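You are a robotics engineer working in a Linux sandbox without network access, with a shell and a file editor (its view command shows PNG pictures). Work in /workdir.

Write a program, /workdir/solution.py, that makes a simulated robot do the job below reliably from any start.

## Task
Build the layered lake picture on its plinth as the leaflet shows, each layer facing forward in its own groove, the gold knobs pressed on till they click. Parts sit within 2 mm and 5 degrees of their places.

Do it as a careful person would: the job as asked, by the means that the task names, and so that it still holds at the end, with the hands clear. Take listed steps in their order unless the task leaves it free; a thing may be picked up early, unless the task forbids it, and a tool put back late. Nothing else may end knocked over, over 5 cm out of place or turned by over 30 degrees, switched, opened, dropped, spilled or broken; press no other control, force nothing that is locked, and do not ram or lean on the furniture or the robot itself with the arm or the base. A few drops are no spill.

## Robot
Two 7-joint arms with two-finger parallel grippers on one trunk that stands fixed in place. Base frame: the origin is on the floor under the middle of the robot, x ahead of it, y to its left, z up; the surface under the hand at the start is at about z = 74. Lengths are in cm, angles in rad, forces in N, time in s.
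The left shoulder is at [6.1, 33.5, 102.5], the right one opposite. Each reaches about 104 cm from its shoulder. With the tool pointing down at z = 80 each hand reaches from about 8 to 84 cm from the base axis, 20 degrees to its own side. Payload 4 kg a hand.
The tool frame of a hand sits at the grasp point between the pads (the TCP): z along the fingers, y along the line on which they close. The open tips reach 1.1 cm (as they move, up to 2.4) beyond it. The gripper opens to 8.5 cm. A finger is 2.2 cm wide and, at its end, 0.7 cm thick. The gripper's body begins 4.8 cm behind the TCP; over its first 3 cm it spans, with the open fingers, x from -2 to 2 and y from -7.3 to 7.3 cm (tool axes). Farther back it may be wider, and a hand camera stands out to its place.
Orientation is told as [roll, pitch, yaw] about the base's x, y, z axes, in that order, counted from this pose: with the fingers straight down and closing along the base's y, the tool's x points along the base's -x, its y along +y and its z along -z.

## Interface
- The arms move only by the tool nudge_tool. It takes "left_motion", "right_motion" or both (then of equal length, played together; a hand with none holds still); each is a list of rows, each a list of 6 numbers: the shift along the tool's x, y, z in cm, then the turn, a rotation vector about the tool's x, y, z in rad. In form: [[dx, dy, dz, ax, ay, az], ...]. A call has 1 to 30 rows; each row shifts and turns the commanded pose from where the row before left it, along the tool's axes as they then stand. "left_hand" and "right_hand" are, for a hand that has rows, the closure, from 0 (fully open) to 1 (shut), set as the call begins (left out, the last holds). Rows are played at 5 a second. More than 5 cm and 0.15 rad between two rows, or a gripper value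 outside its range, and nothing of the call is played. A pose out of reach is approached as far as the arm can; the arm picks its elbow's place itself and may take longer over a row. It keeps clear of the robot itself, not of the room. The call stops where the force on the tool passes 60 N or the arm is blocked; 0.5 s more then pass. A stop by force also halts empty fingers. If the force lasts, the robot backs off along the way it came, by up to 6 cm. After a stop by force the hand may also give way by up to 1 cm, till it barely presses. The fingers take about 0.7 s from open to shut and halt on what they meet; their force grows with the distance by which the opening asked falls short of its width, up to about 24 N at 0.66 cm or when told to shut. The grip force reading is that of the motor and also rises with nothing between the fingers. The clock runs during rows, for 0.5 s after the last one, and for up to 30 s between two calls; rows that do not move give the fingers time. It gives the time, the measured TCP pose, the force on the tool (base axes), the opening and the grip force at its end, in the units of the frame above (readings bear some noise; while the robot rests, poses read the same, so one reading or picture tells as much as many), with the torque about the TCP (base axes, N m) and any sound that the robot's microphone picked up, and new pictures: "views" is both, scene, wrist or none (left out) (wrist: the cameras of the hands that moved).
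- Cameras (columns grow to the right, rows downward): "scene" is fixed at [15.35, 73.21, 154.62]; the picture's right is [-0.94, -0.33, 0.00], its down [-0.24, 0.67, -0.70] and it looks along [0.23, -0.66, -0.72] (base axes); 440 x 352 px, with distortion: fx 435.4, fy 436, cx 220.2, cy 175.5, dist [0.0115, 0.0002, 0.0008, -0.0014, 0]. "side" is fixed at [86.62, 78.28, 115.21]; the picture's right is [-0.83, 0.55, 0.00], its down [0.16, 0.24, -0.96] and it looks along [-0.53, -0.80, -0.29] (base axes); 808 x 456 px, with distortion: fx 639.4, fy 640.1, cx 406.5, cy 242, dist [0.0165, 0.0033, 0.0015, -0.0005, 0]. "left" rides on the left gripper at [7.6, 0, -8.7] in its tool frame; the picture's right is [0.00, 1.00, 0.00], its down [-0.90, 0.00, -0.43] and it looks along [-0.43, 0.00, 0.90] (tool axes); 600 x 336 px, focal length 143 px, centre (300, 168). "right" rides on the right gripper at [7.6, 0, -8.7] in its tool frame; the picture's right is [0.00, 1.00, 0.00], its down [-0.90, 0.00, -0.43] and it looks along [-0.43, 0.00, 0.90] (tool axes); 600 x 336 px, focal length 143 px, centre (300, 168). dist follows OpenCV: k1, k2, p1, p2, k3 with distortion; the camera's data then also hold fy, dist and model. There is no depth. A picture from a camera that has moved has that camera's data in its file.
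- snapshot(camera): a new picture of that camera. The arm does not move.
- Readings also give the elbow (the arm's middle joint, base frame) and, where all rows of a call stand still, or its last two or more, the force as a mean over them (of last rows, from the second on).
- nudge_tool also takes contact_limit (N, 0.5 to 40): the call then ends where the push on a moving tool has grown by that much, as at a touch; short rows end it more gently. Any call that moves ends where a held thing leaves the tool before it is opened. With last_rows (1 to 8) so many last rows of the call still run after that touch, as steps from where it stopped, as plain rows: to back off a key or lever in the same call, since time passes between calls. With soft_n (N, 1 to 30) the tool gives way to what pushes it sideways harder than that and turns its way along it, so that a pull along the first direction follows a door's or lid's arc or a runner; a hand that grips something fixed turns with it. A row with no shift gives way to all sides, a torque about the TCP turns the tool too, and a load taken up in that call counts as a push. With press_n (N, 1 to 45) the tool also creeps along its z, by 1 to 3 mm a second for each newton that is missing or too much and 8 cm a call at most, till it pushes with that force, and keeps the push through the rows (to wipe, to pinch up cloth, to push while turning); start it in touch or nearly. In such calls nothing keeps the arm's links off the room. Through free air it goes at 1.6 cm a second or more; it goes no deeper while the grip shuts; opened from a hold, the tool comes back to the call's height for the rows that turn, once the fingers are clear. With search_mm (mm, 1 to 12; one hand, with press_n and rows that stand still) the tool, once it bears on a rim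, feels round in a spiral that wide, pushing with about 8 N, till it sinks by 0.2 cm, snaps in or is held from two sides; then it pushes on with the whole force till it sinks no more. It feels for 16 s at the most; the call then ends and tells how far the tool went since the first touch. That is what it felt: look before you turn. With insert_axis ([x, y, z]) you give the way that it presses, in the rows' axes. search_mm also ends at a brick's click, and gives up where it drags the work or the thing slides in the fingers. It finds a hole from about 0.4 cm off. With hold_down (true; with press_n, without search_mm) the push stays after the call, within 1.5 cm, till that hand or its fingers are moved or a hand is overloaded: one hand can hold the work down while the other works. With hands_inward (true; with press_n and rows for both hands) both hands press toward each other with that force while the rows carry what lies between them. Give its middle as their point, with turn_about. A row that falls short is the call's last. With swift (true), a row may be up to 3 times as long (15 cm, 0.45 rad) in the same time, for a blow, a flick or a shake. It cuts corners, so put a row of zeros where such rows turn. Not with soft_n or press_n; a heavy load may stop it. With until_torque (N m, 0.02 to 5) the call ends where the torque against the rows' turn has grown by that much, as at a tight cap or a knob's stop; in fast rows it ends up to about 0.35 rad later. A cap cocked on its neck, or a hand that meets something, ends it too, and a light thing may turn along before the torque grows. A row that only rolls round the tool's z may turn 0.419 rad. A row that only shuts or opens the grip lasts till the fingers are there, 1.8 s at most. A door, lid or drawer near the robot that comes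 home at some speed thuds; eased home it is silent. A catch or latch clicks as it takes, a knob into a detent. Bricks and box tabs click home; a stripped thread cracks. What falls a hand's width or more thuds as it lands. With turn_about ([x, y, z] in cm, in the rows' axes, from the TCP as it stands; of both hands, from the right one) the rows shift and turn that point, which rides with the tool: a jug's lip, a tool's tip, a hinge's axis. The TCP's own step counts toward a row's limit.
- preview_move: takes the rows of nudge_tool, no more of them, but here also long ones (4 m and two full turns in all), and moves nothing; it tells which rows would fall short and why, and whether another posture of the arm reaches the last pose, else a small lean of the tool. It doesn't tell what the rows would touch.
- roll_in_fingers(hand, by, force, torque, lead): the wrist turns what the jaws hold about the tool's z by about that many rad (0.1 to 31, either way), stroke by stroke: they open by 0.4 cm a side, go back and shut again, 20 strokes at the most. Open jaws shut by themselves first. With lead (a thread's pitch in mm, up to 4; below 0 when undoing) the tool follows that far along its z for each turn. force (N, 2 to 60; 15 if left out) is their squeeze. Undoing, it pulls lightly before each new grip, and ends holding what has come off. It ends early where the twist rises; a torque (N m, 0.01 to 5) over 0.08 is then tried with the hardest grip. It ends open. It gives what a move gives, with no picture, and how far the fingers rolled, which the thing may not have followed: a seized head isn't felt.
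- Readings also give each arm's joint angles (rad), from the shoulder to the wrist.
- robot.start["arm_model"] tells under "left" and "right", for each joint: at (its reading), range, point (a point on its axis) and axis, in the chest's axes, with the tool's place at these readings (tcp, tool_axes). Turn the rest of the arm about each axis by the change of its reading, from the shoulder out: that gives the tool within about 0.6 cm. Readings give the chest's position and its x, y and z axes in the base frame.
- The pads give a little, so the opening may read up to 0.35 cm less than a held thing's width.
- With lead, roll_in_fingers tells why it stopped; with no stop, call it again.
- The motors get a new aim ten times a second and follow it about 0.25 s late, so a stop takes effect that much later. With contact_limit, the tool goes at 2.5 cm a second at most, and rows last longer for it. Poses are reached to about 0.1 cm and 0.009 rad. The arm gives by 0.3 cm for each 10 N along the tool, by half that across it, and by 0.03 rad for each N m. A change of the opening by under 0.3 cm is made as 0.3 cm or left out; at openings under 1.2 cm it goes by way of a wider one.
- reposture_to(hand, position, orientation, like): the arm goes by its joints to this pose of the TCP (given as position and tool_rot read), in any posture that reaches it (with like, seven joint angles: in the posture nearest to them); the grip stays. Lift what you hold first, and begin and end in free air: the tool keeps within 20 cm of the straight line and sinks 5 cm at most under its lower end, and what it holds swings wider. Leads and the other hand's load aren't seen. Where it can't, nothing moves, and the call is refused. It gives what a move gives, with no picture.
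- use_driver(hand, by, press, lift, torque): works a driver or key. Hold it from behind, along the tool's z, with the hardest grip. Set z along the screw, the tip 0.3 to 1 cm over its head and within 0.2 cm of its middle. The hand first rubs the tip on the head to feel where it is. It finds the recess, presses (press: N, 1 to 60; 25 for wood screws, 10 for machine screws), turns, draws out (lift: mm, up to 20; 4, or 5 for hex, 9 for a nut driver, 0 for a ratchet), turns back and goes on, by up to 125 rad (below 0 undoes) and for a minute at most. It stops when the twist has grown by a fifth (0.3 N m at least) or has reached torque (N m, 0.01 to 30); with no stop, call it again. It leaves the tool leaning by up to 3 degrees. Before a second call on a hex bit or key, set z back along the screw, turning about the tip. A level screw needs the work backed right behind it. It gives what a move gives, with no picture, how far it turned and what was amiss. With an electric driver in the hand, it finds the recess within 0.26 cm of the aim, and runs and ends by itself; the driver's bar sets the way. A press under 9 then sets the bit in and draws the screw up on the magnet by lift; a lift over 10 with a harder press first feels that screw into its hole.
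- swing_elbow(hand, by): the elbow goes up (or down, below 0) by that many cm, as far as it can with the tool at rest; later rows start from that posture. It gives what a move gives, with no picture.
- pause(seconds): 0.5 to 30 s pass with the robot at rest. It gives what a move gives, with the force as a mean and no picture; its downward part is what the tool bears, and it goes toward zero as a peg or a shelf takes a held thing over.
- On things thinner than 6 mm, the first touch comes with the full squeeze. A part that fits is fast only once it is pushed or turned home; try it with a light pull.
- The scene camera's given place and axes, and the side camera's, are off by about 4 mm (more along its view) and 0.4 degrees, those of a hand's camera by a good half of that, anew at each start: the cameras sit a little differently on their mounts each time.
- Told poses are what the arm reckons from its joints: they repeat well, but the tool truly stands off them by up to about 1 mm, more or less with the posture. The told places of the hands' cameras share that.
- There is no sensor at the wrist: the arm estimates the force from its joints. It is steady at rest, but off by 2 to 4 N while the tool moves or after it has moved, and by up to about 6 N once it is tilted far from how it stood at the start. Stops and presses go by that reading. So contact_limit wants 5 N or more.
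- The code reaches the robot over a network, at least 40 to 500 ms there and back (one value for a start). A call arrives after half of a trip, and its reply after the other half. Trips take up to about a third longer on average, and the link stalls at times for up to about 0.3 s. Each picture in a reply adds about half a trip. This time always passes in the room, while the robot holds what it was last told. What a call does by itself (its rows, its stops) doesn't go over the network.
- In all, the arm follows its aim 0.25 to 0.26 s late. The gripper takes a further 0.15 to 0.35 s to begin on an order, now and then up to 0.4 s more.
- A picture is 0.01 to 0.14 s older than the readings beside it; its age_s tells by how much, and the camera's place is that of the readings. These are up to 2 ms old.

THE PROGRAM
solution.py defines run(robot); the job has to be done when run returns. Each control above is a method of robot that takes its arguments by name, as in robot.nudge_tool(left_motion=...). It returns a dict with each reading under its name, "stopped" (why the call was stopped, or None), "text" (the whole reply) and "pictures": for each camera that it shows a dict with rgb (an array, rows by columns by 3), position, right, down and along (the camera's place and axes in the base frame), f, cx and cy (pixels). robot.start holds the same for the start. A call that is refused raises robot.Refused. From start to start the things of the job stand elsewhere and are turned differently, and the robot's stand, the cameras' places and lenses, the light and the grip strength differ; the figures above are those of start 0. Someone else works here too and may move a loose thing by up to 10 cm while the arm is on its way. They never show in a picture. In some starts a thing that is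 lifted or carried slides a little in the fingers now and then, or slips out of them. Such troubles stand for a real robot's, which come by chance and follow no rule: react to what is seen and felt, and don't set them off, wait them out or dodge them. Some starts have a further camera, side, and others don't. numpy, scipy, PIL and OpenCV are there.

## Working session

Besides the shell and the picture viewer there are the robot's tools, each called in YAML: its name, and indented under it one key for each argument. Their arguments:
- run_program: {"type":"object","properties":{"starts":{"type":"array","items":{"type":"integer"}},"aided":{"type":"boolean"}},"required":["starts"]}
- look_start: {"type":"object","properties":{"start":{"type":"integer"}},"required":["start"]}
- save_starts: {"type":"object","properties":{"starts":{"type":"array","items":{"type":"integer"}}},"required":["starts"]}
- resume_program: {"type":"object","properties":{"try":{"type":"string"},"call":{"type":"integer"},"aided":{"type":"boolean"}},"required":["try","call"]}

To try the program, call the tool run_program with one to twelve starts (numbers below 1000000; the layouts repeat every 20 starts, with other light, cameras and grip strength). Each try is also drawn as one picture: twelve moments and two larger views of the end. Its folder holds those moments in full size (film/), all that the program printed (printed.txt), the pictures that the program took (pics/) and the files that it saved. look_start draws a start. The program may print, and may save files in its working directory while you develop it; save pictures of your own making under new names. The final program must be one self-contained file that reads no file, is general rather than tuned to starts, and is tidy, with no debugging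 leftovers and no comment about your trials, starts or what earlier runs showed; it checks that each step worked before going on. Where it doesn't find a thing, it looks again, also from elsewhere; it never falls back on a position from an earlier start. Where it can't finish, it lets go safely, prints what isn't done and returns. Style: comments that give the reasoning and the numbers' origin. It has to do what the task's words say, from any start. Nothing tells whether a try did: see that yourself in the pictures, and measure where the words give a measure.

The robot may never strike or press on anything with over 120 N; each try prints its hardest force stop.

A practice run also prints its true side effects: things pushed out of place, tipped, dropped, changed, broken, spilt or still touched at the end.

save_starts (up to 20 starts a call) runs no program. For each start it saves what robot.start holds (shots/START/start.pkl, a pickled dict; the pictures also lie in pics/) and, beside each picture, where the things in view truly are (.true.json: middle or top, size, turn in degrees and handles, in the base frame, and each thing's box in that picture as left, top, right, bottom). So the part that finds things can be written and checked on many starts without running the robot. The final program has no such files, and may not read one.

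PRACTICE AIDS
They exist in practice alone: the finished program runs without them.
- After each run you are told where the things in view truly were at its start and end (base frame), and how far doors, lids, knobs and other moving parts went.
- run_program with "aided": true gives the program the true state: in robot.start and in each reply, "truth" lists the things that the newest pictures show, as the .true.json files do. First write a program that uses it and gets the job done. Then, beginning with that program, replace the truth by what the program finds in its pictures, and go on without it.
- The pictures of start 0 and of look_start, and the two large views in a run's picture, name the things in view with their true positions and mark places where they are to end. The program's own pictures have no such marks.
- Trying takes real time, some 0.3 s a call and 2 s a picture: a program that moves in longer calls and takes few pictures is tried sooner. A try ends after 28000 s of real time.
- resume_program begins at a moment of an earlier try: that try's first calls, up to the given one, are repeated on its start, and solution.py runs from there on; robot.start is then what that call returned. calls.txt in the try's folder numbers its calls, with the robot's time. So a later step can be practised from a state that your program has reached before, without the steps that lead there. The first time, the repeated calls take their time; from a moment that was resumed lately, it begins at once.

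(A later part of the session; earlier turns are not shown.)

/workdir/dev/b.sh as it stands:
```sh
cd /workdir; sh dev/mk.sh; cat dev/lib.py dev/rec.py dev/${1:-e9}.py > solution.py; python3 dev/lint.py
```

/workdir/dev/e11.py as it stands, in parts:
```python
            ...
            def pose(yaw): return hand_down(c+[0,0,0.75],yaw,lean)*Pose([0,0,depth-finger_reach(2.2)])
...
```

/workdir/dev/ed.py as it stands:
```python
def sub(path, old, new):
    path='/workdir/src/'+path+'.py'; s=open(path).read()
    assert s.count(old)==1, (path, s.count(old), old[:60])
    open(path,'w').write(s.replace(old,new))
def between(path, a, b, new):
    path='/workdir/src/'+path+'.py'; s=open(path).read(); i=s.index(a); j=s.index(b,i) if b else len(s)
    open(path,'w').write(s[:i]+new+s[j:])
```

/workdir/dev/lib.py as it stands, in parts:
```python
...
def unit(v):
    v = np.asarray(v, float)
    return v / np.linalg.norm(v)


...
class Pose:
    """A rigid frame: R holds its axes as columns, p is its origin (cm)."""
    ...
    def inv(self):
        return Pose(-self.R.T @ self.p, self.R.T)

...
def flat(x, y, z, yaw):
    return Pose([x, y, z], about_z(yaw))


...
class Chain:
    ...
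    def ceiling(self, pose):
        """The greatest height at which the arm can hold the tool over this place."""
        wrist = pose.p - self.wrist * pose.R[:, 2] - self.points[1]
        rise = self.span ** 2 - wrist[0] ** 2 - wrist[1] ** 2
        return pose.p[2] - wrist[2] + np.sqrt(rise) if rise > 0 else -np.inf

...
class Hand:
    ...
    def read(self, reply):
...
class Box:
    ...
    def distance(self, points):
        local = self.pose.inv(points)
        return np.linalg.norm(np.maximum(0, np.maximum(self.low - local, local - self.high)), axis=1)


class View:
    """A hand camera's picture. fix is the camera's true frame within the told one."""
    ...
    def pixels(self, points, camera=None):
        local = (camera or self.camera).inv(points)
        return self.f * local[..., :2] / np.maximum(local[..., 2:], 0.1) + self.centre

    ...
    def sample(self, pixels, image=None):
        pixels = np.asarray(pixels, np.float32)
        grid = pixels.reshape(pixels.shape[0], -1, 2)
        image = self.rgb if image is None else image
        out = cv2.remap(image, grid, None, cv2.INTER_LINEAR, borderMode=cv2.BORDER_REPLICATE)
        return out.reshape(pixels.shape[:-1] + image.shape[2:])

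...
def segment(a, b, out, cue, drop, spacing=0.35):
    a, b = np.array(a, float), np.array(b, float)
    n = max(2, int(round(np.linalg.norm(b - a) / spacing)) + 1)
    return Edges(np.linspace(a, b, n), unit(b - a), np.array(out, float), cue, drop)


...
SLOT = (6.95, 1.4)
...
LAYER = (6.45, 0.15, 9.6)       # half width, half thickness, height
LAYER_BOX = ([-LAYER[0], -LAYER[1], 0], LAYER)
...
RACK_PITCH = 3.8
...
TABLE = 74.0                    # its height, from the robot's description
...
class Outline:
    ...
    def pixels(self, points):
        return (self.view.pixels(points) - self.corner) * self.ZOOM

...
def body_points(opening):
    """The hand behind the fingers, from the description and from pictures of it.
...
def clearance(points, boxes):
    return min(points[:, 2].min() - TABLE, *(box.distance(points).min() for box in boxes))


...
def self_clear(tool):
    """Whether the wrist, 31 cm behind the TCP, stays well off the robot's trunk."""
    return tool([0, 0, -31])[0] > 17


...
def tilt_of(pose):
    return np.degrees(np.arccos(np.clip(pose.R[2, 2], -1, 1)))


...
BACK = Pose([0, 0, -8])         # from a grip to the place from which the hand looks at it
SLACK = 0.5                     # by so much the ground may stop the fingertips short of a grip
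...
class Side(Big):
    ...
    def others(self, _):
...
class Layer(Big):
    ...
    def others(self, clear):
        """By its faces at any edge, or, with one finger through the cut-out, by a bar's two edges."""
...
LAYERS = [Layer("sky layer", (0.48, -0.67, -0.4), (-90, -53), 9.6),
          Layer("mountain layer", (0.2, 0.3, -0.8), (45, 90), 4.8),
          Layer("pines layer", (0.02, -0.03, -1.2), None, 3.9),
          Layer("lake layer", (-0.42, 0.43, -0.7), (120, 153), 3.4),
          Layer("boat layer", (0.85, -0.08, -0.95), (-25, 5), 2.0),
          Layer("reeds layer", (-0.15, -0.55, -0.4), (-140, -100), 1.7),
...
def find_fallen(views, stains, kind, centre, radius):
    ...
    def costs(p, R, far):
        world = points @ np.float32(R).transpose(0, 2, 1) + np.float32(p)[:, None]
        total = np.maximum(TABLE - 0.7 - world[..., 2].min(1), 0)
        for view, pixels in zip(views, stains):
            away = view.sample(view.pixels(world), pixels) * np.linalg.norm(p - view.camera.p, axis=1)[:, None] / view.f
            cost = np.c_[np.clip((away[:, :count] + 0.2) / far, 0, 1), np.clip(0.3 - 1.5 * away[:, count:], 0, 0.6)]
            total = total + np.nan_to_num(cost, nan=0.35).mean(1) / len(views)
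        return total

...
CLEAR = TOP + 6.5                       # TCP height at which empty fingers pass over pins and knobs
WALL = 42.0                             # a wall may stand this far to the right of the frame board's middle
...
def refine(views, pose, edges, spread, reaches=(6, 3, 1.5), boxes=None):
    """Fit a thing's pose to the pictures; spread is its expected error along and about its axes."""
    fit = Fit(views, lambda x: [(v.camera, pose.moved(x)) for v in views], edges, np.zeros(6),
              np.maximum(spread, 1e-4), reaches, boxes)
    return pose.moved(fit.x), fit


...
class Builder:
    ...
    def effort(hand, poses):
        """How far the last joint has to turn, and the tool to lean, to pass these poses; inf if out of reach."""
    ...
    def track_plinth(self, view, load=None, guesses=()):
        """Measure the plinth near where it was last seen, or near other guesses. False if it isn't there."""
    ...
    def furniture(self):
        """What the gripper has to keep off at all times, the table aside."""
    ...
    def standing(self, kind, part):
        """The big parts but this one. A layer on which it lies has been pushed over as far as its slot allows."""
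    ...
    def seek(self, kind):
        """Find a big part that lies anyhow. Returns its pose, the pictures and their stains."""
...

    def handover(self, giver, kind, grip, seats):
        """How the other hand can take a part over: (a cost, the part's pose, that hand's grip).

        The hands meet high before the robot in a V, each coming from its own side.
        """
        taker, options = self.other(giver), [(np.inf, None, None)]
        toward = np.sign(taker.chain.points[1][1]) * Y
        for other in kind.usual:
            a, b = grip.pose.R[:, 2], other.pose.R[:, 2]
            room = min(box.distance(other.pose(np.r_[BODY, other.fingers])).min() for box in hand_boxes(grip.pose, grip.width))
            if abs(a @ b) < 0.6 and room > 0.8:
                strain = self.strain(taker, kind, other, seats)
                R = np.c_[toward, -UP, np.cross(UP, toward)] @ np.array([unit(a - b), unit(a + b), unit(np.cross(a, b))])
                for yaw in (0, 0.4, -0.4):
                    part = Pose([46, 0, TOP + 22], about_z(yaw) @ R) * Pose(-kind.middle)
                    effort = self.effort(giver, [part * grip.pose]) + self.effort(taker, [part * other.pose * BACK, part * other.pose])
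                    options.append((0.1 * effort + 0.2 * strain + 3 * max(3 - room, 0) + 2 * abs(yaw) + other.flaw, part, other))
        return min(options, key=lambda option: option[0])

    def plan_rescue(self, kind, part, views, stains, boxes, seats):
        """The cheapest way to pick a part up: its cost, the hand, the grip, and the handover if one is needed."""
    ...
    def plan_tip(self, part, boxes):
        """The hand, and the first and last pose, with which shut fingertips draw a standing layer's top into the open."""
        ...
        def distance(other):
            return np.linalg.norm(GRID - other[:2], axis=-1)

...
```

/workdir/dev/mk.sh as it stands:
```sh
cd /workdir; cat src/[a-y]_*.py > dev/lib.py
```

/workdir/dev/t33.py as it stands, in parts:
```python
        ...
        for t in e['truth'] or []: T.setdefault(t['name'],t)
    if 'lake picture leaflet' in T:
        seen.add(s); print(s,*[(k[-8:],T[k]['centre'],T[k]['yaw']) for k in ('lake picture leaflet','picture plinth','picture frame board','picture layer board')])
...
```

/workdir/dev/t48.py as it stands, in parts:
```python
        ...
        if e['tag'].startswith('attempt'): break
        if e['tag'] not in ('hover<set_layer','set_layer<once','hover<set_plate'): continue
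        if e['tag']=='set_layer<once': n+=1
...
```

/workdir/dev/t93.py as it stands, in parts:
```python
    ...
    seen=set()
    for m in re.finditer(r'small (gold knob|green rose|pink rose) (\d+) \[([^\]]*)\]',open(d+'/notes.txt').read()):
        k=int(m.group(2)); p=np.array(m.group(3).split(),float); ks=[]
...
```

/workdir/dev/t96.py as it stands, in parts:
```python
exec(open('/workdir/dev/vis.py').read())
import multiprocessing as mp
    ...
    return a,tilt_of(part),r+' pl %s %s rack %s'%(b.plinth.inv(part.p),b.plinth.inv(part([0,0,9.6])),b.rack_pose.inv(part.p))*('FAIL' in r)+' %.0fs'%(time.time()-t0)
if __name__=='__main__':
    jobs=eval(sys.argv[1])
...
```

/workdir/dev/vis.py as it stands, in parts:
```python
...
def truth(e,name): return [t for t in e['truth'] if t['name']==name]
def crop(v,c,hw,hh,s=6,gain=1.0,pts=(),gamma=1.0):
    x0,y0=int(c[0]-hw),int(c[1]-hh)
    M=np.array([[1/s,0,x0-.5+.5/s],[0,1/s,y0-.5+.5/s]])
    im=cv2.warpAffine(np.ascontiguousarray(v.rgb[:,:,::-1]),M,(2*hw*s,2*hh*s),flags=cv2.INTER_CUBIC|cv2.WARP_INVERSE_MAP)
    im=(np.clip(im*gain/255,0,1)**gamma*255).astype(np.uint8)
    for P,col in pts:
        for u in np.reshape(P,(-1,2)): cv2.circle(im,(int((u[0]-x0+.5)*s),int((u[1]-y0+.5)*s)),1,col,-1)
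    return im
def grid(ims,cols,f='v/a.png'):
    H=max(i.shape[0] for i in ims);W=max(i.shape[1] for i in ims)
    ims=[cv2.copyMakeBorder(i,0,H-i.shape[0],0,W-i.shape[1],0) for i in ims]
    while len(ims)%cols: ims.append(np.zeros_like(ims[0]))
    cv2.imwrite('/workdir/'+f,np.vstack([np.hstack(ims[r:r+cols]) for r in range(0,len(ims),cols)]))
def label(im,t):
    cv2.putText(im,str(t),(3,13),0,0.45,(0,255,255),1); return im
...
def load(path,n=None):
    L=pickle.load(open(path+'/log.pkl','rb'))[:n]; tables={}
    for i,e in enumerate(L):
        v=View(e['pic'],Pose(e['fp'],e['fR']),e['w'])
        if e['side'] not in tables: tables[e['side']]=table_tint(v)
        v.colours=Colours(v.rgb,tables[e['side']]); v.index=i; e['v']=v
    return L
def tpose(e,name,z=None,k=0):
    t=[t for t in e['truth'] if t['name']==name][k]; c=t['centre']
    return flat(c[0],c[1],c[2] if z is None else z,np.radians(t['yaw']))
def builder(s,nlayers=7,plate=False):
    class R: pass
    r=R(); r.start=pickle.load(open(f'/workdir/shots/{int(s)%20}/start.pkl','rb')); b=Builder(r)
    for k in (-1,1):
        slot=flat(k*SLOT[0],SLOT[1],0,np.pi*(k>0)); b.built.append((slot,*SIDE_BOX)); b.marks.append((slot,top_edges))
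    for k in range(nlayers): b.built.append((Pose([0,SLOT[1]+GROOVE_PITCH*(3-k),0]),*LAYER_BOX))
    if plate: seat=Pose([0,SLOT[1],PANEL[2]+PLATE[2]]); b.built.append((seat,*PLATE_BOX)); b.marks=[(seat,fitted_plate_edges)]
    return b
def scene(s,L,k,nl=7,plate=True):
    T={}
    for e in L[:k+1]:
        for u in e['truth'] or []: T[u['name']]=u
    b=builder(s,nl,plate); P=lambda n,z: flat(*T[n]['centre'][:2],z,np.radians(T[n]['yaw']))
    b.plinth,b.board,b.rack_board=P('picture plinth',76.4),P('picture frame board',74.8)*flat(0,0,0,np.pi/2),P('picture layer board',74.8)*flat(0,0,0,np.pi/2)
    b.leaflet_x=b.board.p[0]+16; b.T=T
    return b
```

View /workdir/v/a.png

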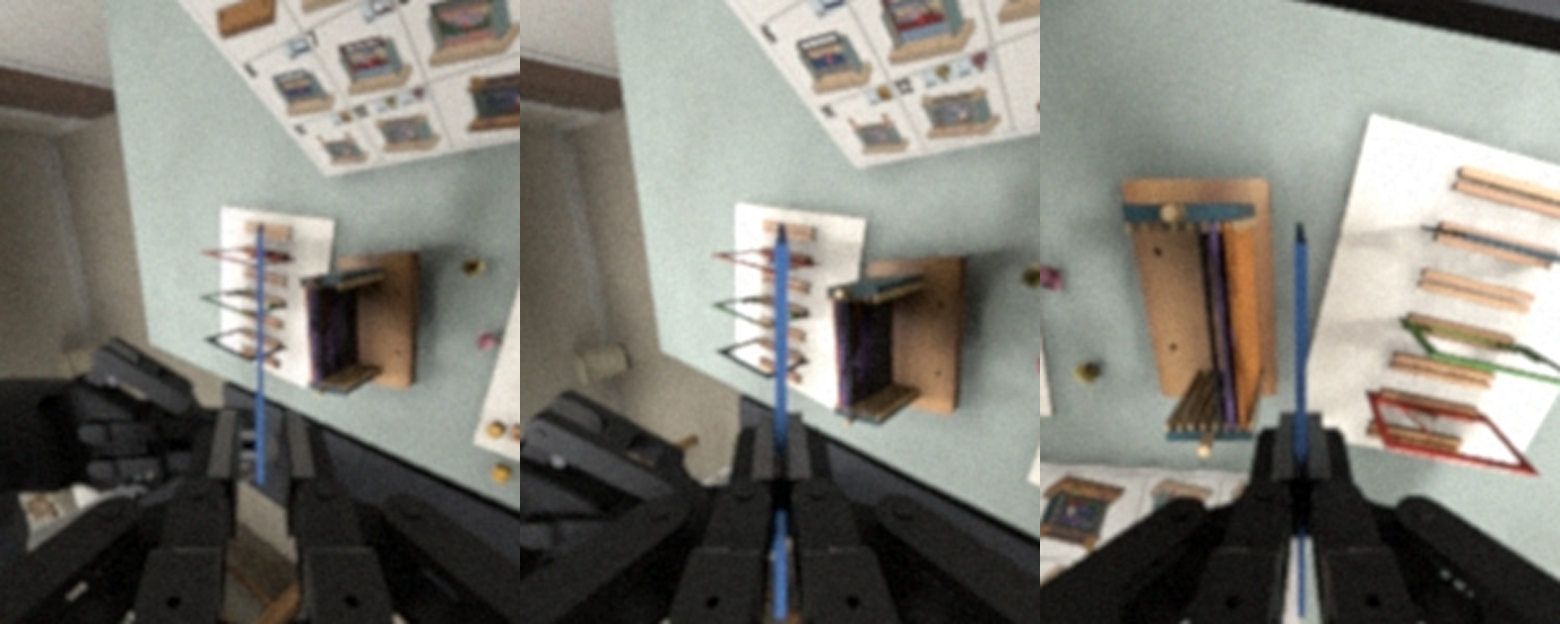

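```bash
cd /workdir; sed -n 95,215p src/c_view.py
```

```text
def lightness(rgb):
    return np.log(rgb.sum(-1) + 20)


def any_change(rgb):
    return np.log(rgb + 10)


def ink(rgb):
    """High for what is dyed or dark, low for the white board."""
    return (rgb.max(-1) - 2 * rgb.min(-1)) / 100


class Edges:
    """Points on a part's edges, each with the edge's direction and the way out of the part.

    cue maps colours to a number that falls by at least drop from inside to outside,
    or to three numbers of which one changes by that much.
    """

    def __init__(self, points, along, out, cue, drop):
        self.points = np.asarray(points, float).reshape(-1, 3)
        self.along = np.broadcast_to(along, self.points.shape)
        self.out = np.broadcast_to(out, self.points.shape)
        self.cue, self.drop = cue, drop

    def placed(self, pose):
        return Edges(pose(self.points), self.along @ pose.R.T, self.out @ pose.R.T, self.cue, self.drop)

    def only(self, keep):
        return Edges(self.points[keep], self.along[keep], self.out[keep], self.cue, self.drop)


def segment(a, b, out, cue, drop, spacing=0.35):
    a, b = np.array(a, float), np.array(b, float)
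    n = max(2, int(round(np.linalg.norm(b - a) / spacing)) + 1)
    return Edges(np.linspace(a, b, n), unit(b - a), np.array(out, float), cue, drop)


def circle(centre, radius, cue, drop, n=16):
    """A level circle; a negative radius makes it a hole."""
    angle = np.arange(n) * 2 * np.pi / n
    out = np.c_[np.cos(angle), np.sin(angle), np.zeros(n)]
    return Edges(np.array(centre) + abs(radius) * out, np.cross(UP, out), np.sign(radius) * out, cue, drop)


def measure(view, pose, edges, reach, boxes=()):
    """Find the edges near where the pose puts them.

    Returns the model points found, their picture normals, how far along these they lie,
    and how many were looked for.
    """
    world = pose(edges.points)
    at = view.pixels(world)
    keep = view.shows(world, boxes)
    if not keep.any():
        return np.zeros((0, 3)), np.zeros((0, 2)), np.zeros(0), 0
    world, at = world[keep], at[keep]
    along = view.pixels(world + 0.01 * edges.along[keep] @ pose.R.T) - at
    along /= np.linalg.norm(along, axis=1, keepdims=True) + 1e-12
    normal = along[:, ::-1] * [1, -1]
    outward = view.pixels(world + 0.01 * edges.out[keep] @ pose.R.T) - at
    normal *= np.sign((normal * outward).sum(1, keepdims=True))
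    steps = np.arange(-reach - 2.5, reach + 2.51, 0.5)
    line = at[:, None] + steps[:, None] * normal[:, None]
    profile = sum(view.sample(line + k * along[:, None]) for k in (-0.7, 0, 0.7)) / 3
    cue = edges.cue(profile)
    fall = cue[:, 3:-7] + cue[:, 2:-8] - cue[:, 7:-3] - cue[:, 8:-2]
    if fall.ndim == 3:
        fall = np.abs(fall).max(2)
    best = np.argmax(fall * (1 - 0.3 * (steps[5:-5] / reach) ** 2), 1)
    rows = np.arange(len(best))
    good = fall[rows, best] / 2 > edges.drop
    # Below a pixel: unmix each colour into the inner and the outer one. The shares need not add up to 1,
    # as the ground darkens toward a part; the fourth channel only holds them near it where the hues are alike.
    window = profile[rows[:, None], best[:, None] + np.arange(1, 10)]
    window = np.concatenate([window, np.full(window.shape[:2] + (1,), 15.0)], -1)
    sides = np.stack([window[:, :2].mean(1), window[:, -2:].mean(1)], 1)
    mix = 1 - (window @ np.linalg.pinv(sides))[..., 0]
    centre = steps[best + 5]
    offset = centre + 1.75 - 0.5 * mix[:, 1:-1].sum(1)
    good &= np.abs(offset - centre) < 1.3
    return edges.points[keep][good], normal[good], ((at * normal).sum(1) + offset)[good], int(keep.sum())


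class Fit:
    """Moves a model's numbers x till its edges lie on those in the pictures.

    place(x) gives a (camera, part) pose for each view; edges(view, part) gives the edges to seek.
    spread is how far each number is expected to be from its first guess; boxes(view) gives what is in the way.
    """

    def __init__(self, views, place, edges, guess, spread, reaches=(6, 3, 1.5), boxes=None):
        guess, spread = np.array(guess, float), np.array(spread, float)
        x = guess.copy()
        for reach in reaches:
            found, self.sought = [], 0
            for view, (camera, part) in zip(views, place(x)):
                seen_as = view.camera * camera.inv * part
                parts = [measure(view, seen_as, e, reach, boxes(view) if boxes else ()) for e in edges(view, seen_as)]
                found.append([np.concatenate([p[i] for p in parts]) for i in range(3)])
                self.sought += sum(p[3] for p in parts)

            def misses(x):
                return np.concatenate([(view.pixels(part(points), camera) * normal).sum(1) - target
                                       for view, (camera, part), (points, normal, target)
                                       in zip(views, place(x), found)])

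            miss = misses(x)
            J = np.stack([(misses(x + d) - miss) * 1e3 for d in np.diag(spread) * 1e-3], 1)
            step = np.zeros(len(x))
            # Outliers lose their say step by step; 0.5 px is an edge point's worth.
            for scale in reach * np.array([1.0, 0.6, 0.4, 0.3, 0.3]):
                weight = 1 / (1 + ((miss + J @ step) / scale) ** 2) ** 2 / 0.5 ** 2
                normal_matrix = J.T @ (J * weight[:, None]) + np.eye(len(x))
                step = -np.linalg.solve(normal_matrix, J.T @ (weight * miss) + (x - guess) / spread)
            x = x + step * spread
        self.x, self.miss, self.found = x, misses(x), found
        self.error = np.sqrt(np.diag(np.linalg.inv(normal_matrix))) * spread
        self.count = int((np.abs(self.miss) < 0.8).sum())
        self.share = self.count / max(self.sought, 1)
```

```bash
cd /workdir; cat > dev/t98.py <<'EOF'
exec(open('/workdir/dev/vis.py').read())
def layer_foot(view,pose):
    end=np.sign(pose.inv(view.camera.p)[0])
    return [segment([end*LAYER[0],f*LAYER[1],0.6],[end*LAYER[0],f*LAYER[1],3.5],[0,f,0],ink,0.15,0.5) for f in (-1,1)]
for d in sorted(glob.glob('runs/03[34]_start*')):
    try: L=load(d)
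    except Exception: continue
    s=int(d.split('start')[1]); R=[]; nl=0
    for i,e in enumerate(L):
        if e['tag']!='hover<set_layer': continue
        v=e['v']; t=[t for t in e['truth'] if t['size'][0]==12.9 and t['centre'][2]>88]
        if not t or not truth(e,'picture plinth'): continue
        t=t[0]; nl=[l.name for l in LAYERS].index(t['name'])
        b=builder(s,nl); b.plinth=tp=tpose(e,'picture plinth',76.4)
        R0=tp.R if True else None
        c=v.tool.inv(t['centre']); c[1]=0; Rl=v.tool.R.T@tp.R
        # layer pose in the tool: plane y=0
        ez=unit(Rl[:,2]*[1,0,1]); ey=np.array([0,np.sign(Rl[1,1]),0.]); held=Pose(c-4.8*ez,np.c_[np.cross(ey,ez),ey,ez])
        if not b.track_plinth(v,(held,*LAYER_BOX)): continue
        lay,f=refine([v],v.tool*held,layer_foot,[0,0.3,0,0,0,0],(3,2,1.5))
        tr=tp.inv(t['centre'])[1]; a=b.plinth.inv((v.tool*held)([0,0,4.8]))[1]
        R.append((e['side']=='right',a-tr,f.x[1],f.count,f.sought))
    R=np.array(R)
    for side in (0,1):
        r=R[R[:,0]==side] if len(R) else []
        if len(r): print(d[5:],'LR'[side],len(r),'assumed-true %.2f sd %.2f'%(r[:,1].mean(),r[:,1].std()),'seen shift %.2f sd %.2f'%(r[:,2].mean(),r[:,2].std()),r[:,2] if side else '','n',r[:,3].mean().round(1),r[:,4].mean().round(1))
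EOF
python3 dev/t98.py
```

```text
033_start420 L 7 assumed-true 0.03 sd 0.03 seen shift 0.00 sd 0.01  n 13.9 14.0
033_start421 L 7 assumed-true -0.08 sd 0.02 seen shift 0.00 sd 0.05  n 13.9 14.0
033_start422 L 7 assumed-true 0.03 sd 0.04 seen shift -0.01 sd 0.01  n 9.0 14.0
033_start424 L 8 assumed-true -0.03 sd 0.02 seen shift 0.01 sd 0.01  n 9.9 14.0
033_start425 L 7 assumed-true 0.01 sd 0.03 seen shift -0.01 sd 0.01  n 13.3 14.0
033_start426 L 7 assumed-true 0.06 sd 0.02 seen shift -0.00 sd 0.00  n 13.7 14.0
033_start427 L 7 assumed-true 0.03 sd 0.03 seen shift 0.00 sd 0.02  n 13.6 14.0
033_start428 L 7 assumed-true -0.08 sd 0.03 seen shift 0.00 sd 0.01  n 14.0 14.0
033_start431 L 7 assumed-true 0.03 sd 0.03 seen shift -0.03 sd 0.01  n 13.1 14.0
033_start434 L 7 assumed-true -0.02 sd 0.03 seen shift 0.07 sd 0.13  n 7.6 14.0
033_start435 L 3 assumed-true -0.01 sd 0.04 seen shift -0.02 sd 0.02  n 11.7 14.0
033_start439 L 7 assumed-true 0.09 sd 0.02 seen shift -0.10 sd 0.04  n 9.0 14.0
034_start15 L 2 assumed-true 0.02 sd 0.02 seen shift -0.01 sd 0.01  n 13.5 14.0
034_start15 R 6 assumed-true -0.01 sd 0.04 seen shift 0.07 sd 0.00 [0.07 0.06 0.07 0.08 0.07 0.07] n 13.2 14.0
034_start2 L 3 assumed-true 0.01 sd 0.01 seen shift -0.01 sd 0.02  n 11.3 14.0
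034_start2 R 1 assumed-true 0.06 sd 0.00 seen shift 0.00 sd 0.00 [0.] n 14.0 14.0
034_start4 L 1 assumed-true 0.05 sd 0.00 seen shift -0.00 sd 0.00  n 14.0 14.0
034_start8 L 1 assumed-true 0.07 sd 0.00 seen shift -0.01 sd 0.00  n 14.0 14.0
```

```bash
cd /workdir; grep -H "  ends" runs/*/notes.txt | sed 's/np.float64//g; s/runs\///; s/\/notes.txt//; s/\([0-9]\.[0-9][0-9]\)[0-9]*/\1/g' | head -30; cat runs/0[23]*/notes.txt | grep -c "^== set_layer"; grep -c "blocked" runs/03[123]*/notes.txt | grep -v ":0"
```

```text
030_start4:  ends [(2.58), (0.00)]
030_start4:  ends [(0.08), (0.08)]
034_start15:  ends [(1.56), (1.83)]
034_start15:  ends [(1.27), (0.52)]
034_start15:  ends [(1.13), (0.48)]
384
runs/033_start424/notes.txt:1
```

```bash
cd /workdir; cat > dev/t99.py <<'EOF'
exec(open('/workdir/dev/vis.py').read())
from collections import Counter
def note(*a): print(*a)
def replay(d,first,nl):
    L=load(d); s=int(d.split('start')[1]); b=scene(s,L,first+4,nl,False); b.right.chain.wall=b.board.p[1]-WALL
    b.rack_pose=b.rack_board*flat(0,0,0,np.pi/2); kind=LAYERS[nl]
    T={}
    for e in L[:24]:
        for u in e['truth']: T.setdefault(u['name'],u)
    b.rack={l:int(round(b.rack_pose.inv(T[l.name]['centre'])[1]/RACK_PITCH)) for l in LAYERS[nl:]}
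    b.last=b.plinth*Pose([0,7,3]); it=iter(range(first,first+8))
    b.look_down=lambda *a: L[next(it)]['v']; b.use=lambda h: None
    return b,kind,L
if __name__=='__main__':
  for d,first in (('runs/034_start4',None),('runs/034_start8',None)):
    L=load(d); idx=[i for i,e in enumerate(L) if e['tag']=='look_down<seek']; print(d,idx[:18])
    b,kind,L=replay(d,idx[0],1); part,views,stains=b.seek(kind); boxes=b.furniture()+b.standing(kind,part)
    print(b.plinth.inv(part.p),b.plinth.inv(part([0,0,9.6])),b.leaflet_x,b.T.get('lake picture leaflet'))
    seats=[Pose([0,SLOT[1],0])]; b.plan_rescue(kind,part,views,stains,boxes,seats); print(b.plan_tip(part,boxes) if tilt_of(part)<35 else '')
    for dx in (2,4,8):
        b.leaflet_x=b.board.p[0]+16+dx; boxes=b.furniture()+b.standing(kind,part); b.plan_rescue(kind,part,views,stains,boxes,seats)
EOF
python3 dev/t99.py 2>&1 | cut -c1-220
python3 - <<'EOF'
import pickle,glob,json,numpy as np
C=pickle.load(open('/workdir/dev/layouts.pkl','rb'))
for s in range(20):
    T=C[s]; l=T.get('lake picture leaflet')
    if not l:
        for f in glob.glob(f'/workdir/shots/{s}/pics/*.true.json'):
            l=l or next((t for t in json.load(open(f))['things'] if 'leaflet' in t['name']),None)
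    if l: print(s,l['centre'],l['size'],l['yaw'],l['tilt'],'%.1f'%(l['centre'][0]-T['picture frame board']['centre'][0]),end=' | ')
EOF
```

```text
runs/034_start4 [28, 29, 30, 31, 32, 33, 34, 35, 36, 37, 38, 39, 40, 41, 42, 43, 45, 46]
  sought mountain layer 4 [15.84  0.37 78.27] tilt 148 cost 0.30
  sought mountain layer 4 [58.87 -1.78 75.68] tilt 71 cost 0.30
Traceback (most recent call last):
  File "/workdir/dev/t99.py", line 17, in <module>
    b,kind,L=replay(d,idx[0],1); part,views,stains=b.seek(kind); boxes=b.furniture()+b.standing(kind,part)
                                                   ~~~~~~^^^^^^
  File "<string>", line 2078, in seek
  File "/workdir/dev/t99.py", line 12, in <lambda>
    b.look_down=lambda *a: L[next(it)]['v']; b.use=lambda h: None
                             ~~~~^^^^
StopIteration
1 [83.2, -3.3, 87.3] [42.0, 19.3, 26.5] -92.0 0 29.2 | 3 [72.1, 3.1, 87.3] [42.0, 19.3, 26.5] -83.0 0 28.1 | 4 [67.5, -10.8, 87.3] [42.0, 19.3, 26.5] -82.0 0 28.6 | 5 [69.4, -0.2, 87.3] [42.0, 19.3, 26.5] -97.0 0 30.4 | 6 [87.0, -1.2, 87.3] [42.0, 19.3, 26.5] -85.0 0 34.4 | 7 [75.5, -13.5, 87.3] [42.0, 19.3, 26.5] -91.0 0 31.0 | 8 [79.7, 1.1, 87.3] [42.0, 19.3, 26.5] -94.0 0 30.7 | 9 [76.7, -11.0, 87.3] [42.0, 19.3, 26.5] -100.0 0 32.7 | 10 [69.6, -5.3, 87.3] [42.0, 19.3, 26.5] -95.0 0 30.6 | 12 [77.0, 2.3, 87.3] [42.0, 19.3, 26.5] -76.0 0 33.0 | 13 [70.9, 4.3, 87.3] [42.0, 19.3, 26.5] -89.0 0 31.0 | 15 [68.5, 0.4, 87.3] [42.0, 19.3, 26.5] -85.0 0 29.5 | 16 [77.5, -5.7, 87.3] [42.0, 19.3, 26.5] -87.0 0 35.3 | 17 [65.6, 16.4, 87.3] [42.0, 19.3, 26.5] -89.0 0 28.3 | 18 [82.7, -3.5, 87.3] [42.0, 19.3, 26.5] -73.0 0 33.7 | 19 [74.6, -11.5, 87.3] [42.0, 19.3, 26.5] -97.0 0 30.6 | 
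```

```bash
cd /workdir; grep "sought\|found\|== fallen" runs/034_start4/notes.txt | head -14 | cut -c1-120; python3 - <<'EOF'
exec(open('/workdir/dev/vis.py').read())
L=load('runs/034_start4')
ims=[]
for i in (28,29,30,31,40,41,42,43):
    v=L[i]['v']; c=v.pixels(np.array([38.2,-6.1,78.8])); ims.append(label(crop(v,c,70,55,2),i))
grid(ims,4)
EOF
```

```text
== fallen ['mountain layer'] left 109 t188
  sought mountain layer 4 [54.96  9.49 81.87] tilt 32 cost 0.31
  sought mountain layer 4 [59.17 -1.65 75.75] tilt 70 cost 0.30
  sought mountain layer 4 [38.2  -6.16 79.1 ] tilt 11 cost 0.22
  sought mountain layer 4 [38.22 -5.9  78.63] tilt 10 cost 0.28
  found 43 [38.26 -6.07 78.76] tilt 10 yaw 118 296 440
== fallen ['mountain layer'] left 144 t255
  sought mountain layer 4 [38.3  -6.22 78.81] tilt 11 cost 0.28
  sought mountain layer 4 [38.15 -5.97 78.77] tilt 10 cost 0.28
  found 52 [38.24 -6.07 78.79] tilt 10 yaw 118 291 440
== fallen ['mountain layer'] left 162 t288
  sought mountain layer 4 [16.56 -6.92 78.47] tilt 154 cost 0.30
  sought mountain layer 4 [59.   12.98 75.94] tilt 73 cost 0.30
  sought mountain layer 4 [38.16 -5.88 78.82] tilt 10 cost 0.21
```

View /workdir/v/a.png

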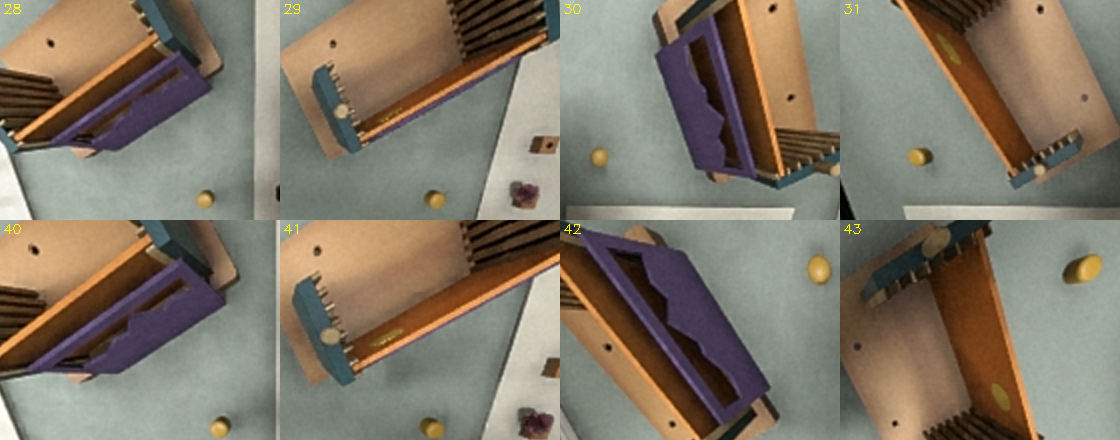

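```bash
cd /workdir; python3 - <<'EOF'
exec(open('/workdir/dev/ed.py').read())
sub('g_fallen','''            total = total + np.nan_to_num(cost, nan=0.35).mean(1) / len(views)
''','''            total = total + np.minimum(np.nan_to_num(cost, nan=0.35).mean(1), 0.42) / len(views)      # it may be hidden in one
''')
EOF
sh dev/b.sh; sed -i 's/idx\[:18\])/idx[:1])/' dev/t99.py; python3 dev/t99.py 2>&1 | cut -c1-220
```

```text
never used: ['TRUTH', 'os', 'run', 'truth']
unused in cue {'view'}
runs/034_start4 [28]
  sought mountain layer 4 [38.27 -6.22 78.75] tilt 11 cost 0.26
  sought mountain layer 4 [38.29 -6.19 78.75] tilt 10 cost 0.28
  found 35 [38.24 -6.04 78.79] tilt 10 yaw 118 234 440
[-0.39  6.05 -2.33] [-0.35  4.34  7.11] 54.9 {'name': 'lake picture leaflet', 'centre': [67.5, -10.8, 87.3], 'size': [42.0, 19.3, 26.5], 'yaw': -82.0, 'tilt': 0, 'foot_top_z': [74.0, 100.5]}
  plan cost inf FAIL
None
  plan cost 260.4 right [-6.98  0.    4.72] [ 0.94  0.   -0.34] 0.3 tilt 70 0
  plan cost 251.5 right [-6.98  0.    4.72] [ 0.94  0.   -0.34] 0.3 tilt 70 0
  plan cost 251.5 right [-6.98  0.    4.72] [ 0.94  0.   -0.34] 0.3 tilt 70 0
runs/034_start8 [28]
  sought mountain layer 4 [63.58 -0.97 74.43] tilt 94 cost 0.19
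  sought mountain layer 4 [63.34 -0.93 74.2 ] tilt 90 cost 0.16
  found 35 [63.47 -1.06 74.23] tilt 89 yaw -83 440 440
[ 0.04  6.64 -2.23] [ 0.06 16.24 -2.11] 65.0 {'name': 'lake picture leaflet', 'centre': [79.7, 1.2, 87.3], 'size': [42.0, 19.3, 26.5], 'yaw': -94.0, 'tilt': 0, 'foot_top_z': [74.0, 100.5]}
  plan cost inf FAIL

  plan cost inf FAIL
  plan cost inf FAIL
  plan cost inf FAIL
```

```bash
cd /workdir; cat > dev/t100.py <<'EOF'
__name__='x'
exec(open('/workdir/dev/t99.py').read())
b,kind,L=replay('runs/034_start8',28,1); part,views,stains=b.seek(kind); seats=[Pose([0,SLOT[1],0])]
clear=lambda points: (np.abs(points[:,0])<5.5).all() and (points[:,2]>kind.band).all() and (points[:,2]<8.65).all()
def hole(points):
    seen = [(abs(unit(part.inv(view.camera.p) - points[0])[1]), view.sample(view.pixels(part(points))[None], pixels).min()) for view, pixels in zip(views, stains)]
    return min([away for _, away in sorted(seen) if not np.isnan(away)][-2:], default=0) > 0.5
for dx,h in ((0,hole),(0,clear),(5,clear)):
    b.leaflet_x=65+dx; boxes=b.furniture()+b.standing(kind,part); C=Counter()
    for grip in kind.usual+kind.others(h):
        tool=part*grip.pose; key='win' if grip.width>0.5 else 'face'
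        if tool.R[2,2]>-0.25: continue
        if not self_clear(tool): C[key,'self']+=1; continue
        fingers,body=tool(grip.fingers-[0,0,SLACK]),tool(body_points(grip.opening))
        if clearance(body,boxes)<0.5: C[key,'body',int(np.argmin([x.distance(body).min() for x in boxes]+[body[:,2].min()-TABLE]))]+=1; continue
        if clearance(fingers,b.furniture())<=0: C[key,'fingers']+=1; continue
        for hand in (b.left,b.right):
            if hand.chain.ceiling(tool)<=CLEAR: C[key,'ceil']+=1; continue
            if b.effort(hand,[tool*BACK,tool])==np.inf: C[key,'effort']+=1; continue
            C[key,'handover' if b.handover(hand,kind,grip,seats)[0]==np.inf else 'ok']+=1
    print(dx,dict(C))
ims=[]
for v,s in zip(views,stains):
    c=v.pixels(part(kind.middle)); im=crop(v,c,80,60,2); ims.append(im)
    v2=View.__new__(View); v2.rgb=np.dstack([np.where(np.isnan(s),128,255*(s<0))]*3).astype(np.float32); ims.append(crop(v2,c,80,60,2))
grid(ims,4)
EOF
python3 dev/t100.py 2>&1 | cut -c1-250
```

```text
  sought mountain layer 4 [63.58 -0.97 74.43] tilt 94 cost 0.19
  sought mountain layer 4 [63.34 -0.93 74.2 ] tilt 90 cost 0.16
  found 35 [63.47 -1.06 74.23] tilt 89 yaw -83 440 440
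0 {}
0 {('win', 'body', 0): 65, ('win', 'body', 16): 4, ('win', 'body', 14): 5, ('win', 'body', 15): 4}
5 {('win', 'ok'): 4, ('win', 'ceil'): 4, ('win', 'body', 0): 56, ('win', 'body', 16): 6, ('win', 'body', 14): 6, ('win', 'body', 15): 6}
```

View /workdir/v/a.png

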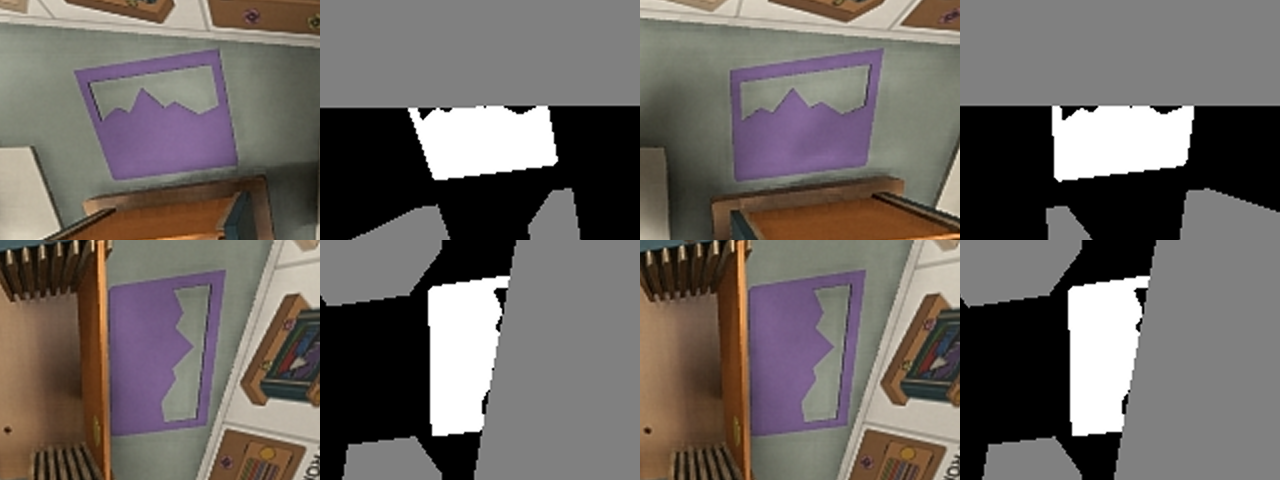

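```bash
cd /workdir; sed -n 1,75p src/e_plan.py; sed -n 14,93p src/c_view.py; grep -n "leaflet" src/*.py | cut -c1-170
```

```text
# ---------------------------------------------------------------- the table from above

TABLE = 74.0                    # its height, from the robot's description
BOARD = (14.0, 12.5, 0.8)       # half sizes and thickness of the two white boards
CELL = 0.3
GRID = np.stack(np.meshgrid(np.arange(10, 85, CELL), np.arange(-66, 54, CELL), indexing="ij"), -1)


def level(z):
    return np.concatenate([GRID, np.full(GRID.shape[:2] + (1,), float(z))], -1)


def footprint(pose, half_x, half_y):
    local = (GRID - pose.p[:2]) @ pose.R[:2, :2]
    return (np.abs(local) < [half_x, half_y]).all(-1)


def near(point, radius):
    return np.linalg.norm(GRID - point[:2], axis=-1) < radius


def plan(view, image, z):
    """A picture's values as they would lie on a level plane; nan where that isn't in sight."""
    pixels = view.pixels(level(z))
    tips = view.pixels(view.tool([1.1, 0, 2.7]))[1]
    values = view.sample(pixels, np.asarray(image, np.float32))
    values[~view.inside(pixels) | (pixels[..., 1] > tips)] = np.nan
    return values


def tint(rgb):
    """Log red over green, log blue over green, log green: light only shifts the last."""
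    logs = np.log(np.asarray(rgb, np.float32) + 4)
    return np.stack([logs[..., 0] - logs[..., 1], logs[..., 2] - logs[..., 1], logs[..., 1]], -1)


def table_tint(view):
    """The table's tint: the greener of the two big pale surfaces, table and boards."""
    seen = plan(view, tint(cv2.blur(view.rgb, (3, 3))), TABLE)[GRID[..., 0] > 20]
    seen = seen[(np.abs(seen[:, :2]) < 0.3).all(1) & (seen[:, 2] > 4.2)]
    if len(seen) < 1000:
        raise Trouble("the table isn't in sight")
    return np.median(seen[seen[:, 0] < np.percentile(seen[:, 0], 15) + 0.04], 0)


class Colours:
    """What a picture's pixels are made of, judged against the table's tint."""

    def __init__(self, rgb, table):
        self.base, self.tint = table, tint(rgb) - table
        self.red, self.blue, self.light = np.moveaxis(self.tint, -1, 0)
        self.glare = rgb[..., 1] > 228          # only a sunlit board is this bright; it loses its tint
        self.strength = np.hypot(self.red - 0.06, self.blue + 0.02)
        self.hue = np.degrees(np.arctan2(self.blue + 0.02, self.red - 0.06))

    def dyed(self, low, high, strength):
        return ((self.hue - low) % 360 < high - low) & (self.strength > strength)

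    @property
    def plain(self):                # bare table or board, in light or in shade
        return (self.strength < 0.15) & (self.light > -0.8)

    @property
    def table(self):
        return self.plain & (self.red < 0.04) & ~self.glare

    @property
    def wood(self):
        return self.dyed(-60, -25, 0.19)

    @property
    def teal(self):
        return (self.red < -0.05) & (np.abs(self.blue) < 0.25) & ((self.light < -0.15) | (self.blue - self.red > 0.2))
class Box:
    """A box given by its frame and its lower and upper corner in that frame."""

    def __init__(self, pose, low, high):
        self.pose, self.low, self.high = pose, np.array(low, float), np.array(high, float)

    def hides(self, eye, points, grow=0.0):
        """Whether the box, grown all round, lies between the eye above and each point under its top."""
        back = self.pose.inv
        a = back(eye)
        ray = back(points) - a
        ray[np.abs(ray) < 1e-9] = 1e-9
        t0, t1 = (self.low - grow - a) / ray, (self.high + grow - a) / ray
        enter, leave = np.minimum(t0, t1).max(1), np.maximum(t0, t1).min(1)
        top = self.pose((self.low + self.high) / 2)[2] + np.abs(self.pose.R[2]) @ (self.high - self.low) / 2
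        return (enter < leave) & (enter < 1) & (leave > 0) & (points[:, 2] < top - 0.15)

    def distance(self, points):
        local = self.pose.inv(points)
        return np.linalg.norm(np.maximum(0, np.maximum(self.low - local, local - self.high)), axis=1)


class View:
    """A hand camera's picture. fix is the camera's true frame within the told one."""

    def __init__(self, picture, fix, opening):
        axes = np.array([picture["right"], picture["down"], picture["along"]], float).T
        self.told = Pose(picture["position"], Rotation.from_matrix(axes).as_matrix())
        self.camera = self.told * fix
        self.tool = self.told * MOUNT.inv
        self.opening = opening
        self.f = float(picture["f"])
        self.centre = np.array([picture["cx"] - 0.5, picture["cy"] - 0.5])   # as array indices
        self.rgb = np.asarray(picture["rgb"], np.float32)
        if picture.get("dist") is not None:
            (cx, cy), fy = self.centre, picture.get("fy", self.f)
            self.rgb = cv2.undistort(self.rgb, np.array([[self.f, 0, cx], [0, fy, cy], [0, 0, 1]]),
                                     np.array(picture["dist"], float), None,
                                     np.array([[self.f, 0, cx], [0, self.f, cy], [0, 0, 1]]))

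    def pixels(self, points, camera=None):
        local = (camera or self.camera).inv(points)
        return self.f * local[..., :2] / np.maximum(local[..., 2:], 0.1) + self.centre

    def rays(self, pixels):
        plane = (np.asarray(pixels, float) - self.centre) / self.f
        return np.concatenate([plane, np.ones_like(plane[..., :1])], -1) @ self.camera.R.T

    def on_level(self, pixels, z):
        rays = self.rays(pixels)
        return self.camera.p + rays * (z - self.camera.p[2]) / rays[..., 2:]

    def sample(self, pixels, image=None):
        pixels = np.asarray(pixels, np.float32)
        grid = pixels.reshape(pixels.shape[0], -1, 2)
        image = self.rgb if image is None else image
        out = cv2.remap(image, grid, None, cv2.INTER_LINEAR, borderMode=cv2.BORDER_REPLICATE)
        return out.reshape(pixels.shape[:-1] + image.shape[2:])

    def inside(self, pixels, margin=3):
        height, width = self.rgb.shape[:2]
        return (pixels > margin).all(-1) & (pixels < [width - 1 - margin, height - 1 - margin]).all(-1)

    def shows(self, points, boxes=(), grow=0.25):
        """Whether points are in the picture, and hidden neither by the gripper nor by boxes."""
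        half, tip = self.opening / 2, finger_reach(self.opening)
        gripper = [Box(self.tool, [-2, -4.5, -12], [2, 4.5, -5.9])]
        for hand in (self.tool, self.tool * flat(0, 0, 0, np.pi)):      # each finger, and the links behind it
            gripper += [Box(hand, [-1.1, half, -3], [1.1, half + 1.3, tip]),
                        Box(hand, [-1.3, half, -12], [1.3, 7.3, tip - 4.2])]
        seen = self.inside(self.pixels(points))
        for box in [*gripper, *boxes]:
            seen &= ~box.hides(self.camera.p, points, grow)
        return seen


def woodness(rgb):
    """Red over green, which shade hardly changes: wood 0.16, board 0.02, table -0.03."""
    return (rgb[..., 0] - rgb[..., 1]) / (rgb[..., 0] + rgb[..., 1] + 12)

src/g_fallen.py:183:# The leaflet's order, from the back to the front.
src/m_builder.py:56:        self.leaflet_x = None
src/m_builder.py:205:                self.leaflet_x = board.p[0] + 16
src/n_rescue.py:7:        # The leaflet leans back by some 30 degrees from a foot that lies 16 cm or more beyond the boards' middle.
src/n_rescue.py:8:        leaflet = Pose([self.leaflet_x, self.plinth.p[1], TABLE], turn([0, 0.5, 0]))
src/n_rescue.py:9:        return [Box(leaflet, [0, -32, 0], [30, 32, 32]),
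src/n_rescue.py:31:        leaflet, *wooden = self.furniture()[:9]
src/n_rescue.py:33:        alike = [leaflet, Box(Pose([self.board.p[0] - 21, 0, TABLE]), [-200, -200, -1], [0, 200, 0.5])]
src/n_rescue.py:175:        x = self.plinth.p[0] + 14 * np.sign(self.leaflet_x + 20 - 2 * self.plinth.p[0])
src/o_small.py:76:                if not 12 < point[0] < self.leaflet_x + 3 or any(np.linalg.norm((point - other)[:2]) < 2 for other in taken):
src/o_small.py:188:                + 2 * np.maximum(GRID[..., 0] + 12 - self.leaflet_x, 0) + 10 * ~on + 1000 * (room < 2.5))
```

```bash
cd /workdir; wc -l src/*; cat dev/b.sh; cat dev/e9.py; cat dev/ed.py
```

```text
    96 src/a_head.py
   327 src/b_arm.py
   215 src/c_view.py
   152 src/d_models.py
   185 src/e_plan.py
   284 src/f_small.py
   259 src/g_fallen.py
   516 src/m_builder.py
   182 src/n_rescue.py
   440 src/o_small.py
  2656 total
cd /workdir; sh dev/mk.sh; cat dev/lib.py dev/rec.py dev/${1:-e9}.py > solution.py; python3 dev/lint.py

def run(robot):
    robot=Spy(robot)
    try: Builder(robot).build()
    except Exception:
        note(traceback.format_exc()[-900:]); print('CRASH')
    finally: save()
def sub(path, old, new):
    path='/workdir/src/'+path+'.py'; s=open(path).read()
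    assert s.count(old)==1, (path, s.count(old), old[:60])
    open(path,'w').write(s.replace(old,new))
def between(path, a, b, new):
    path='/workdir/src/'+path+'.py'; s=open(path).read(); i=s.index(a); j=s.index(b,i) if b else len(s)
    open(path,'w').write(s[:i]+new+s[j:])
```

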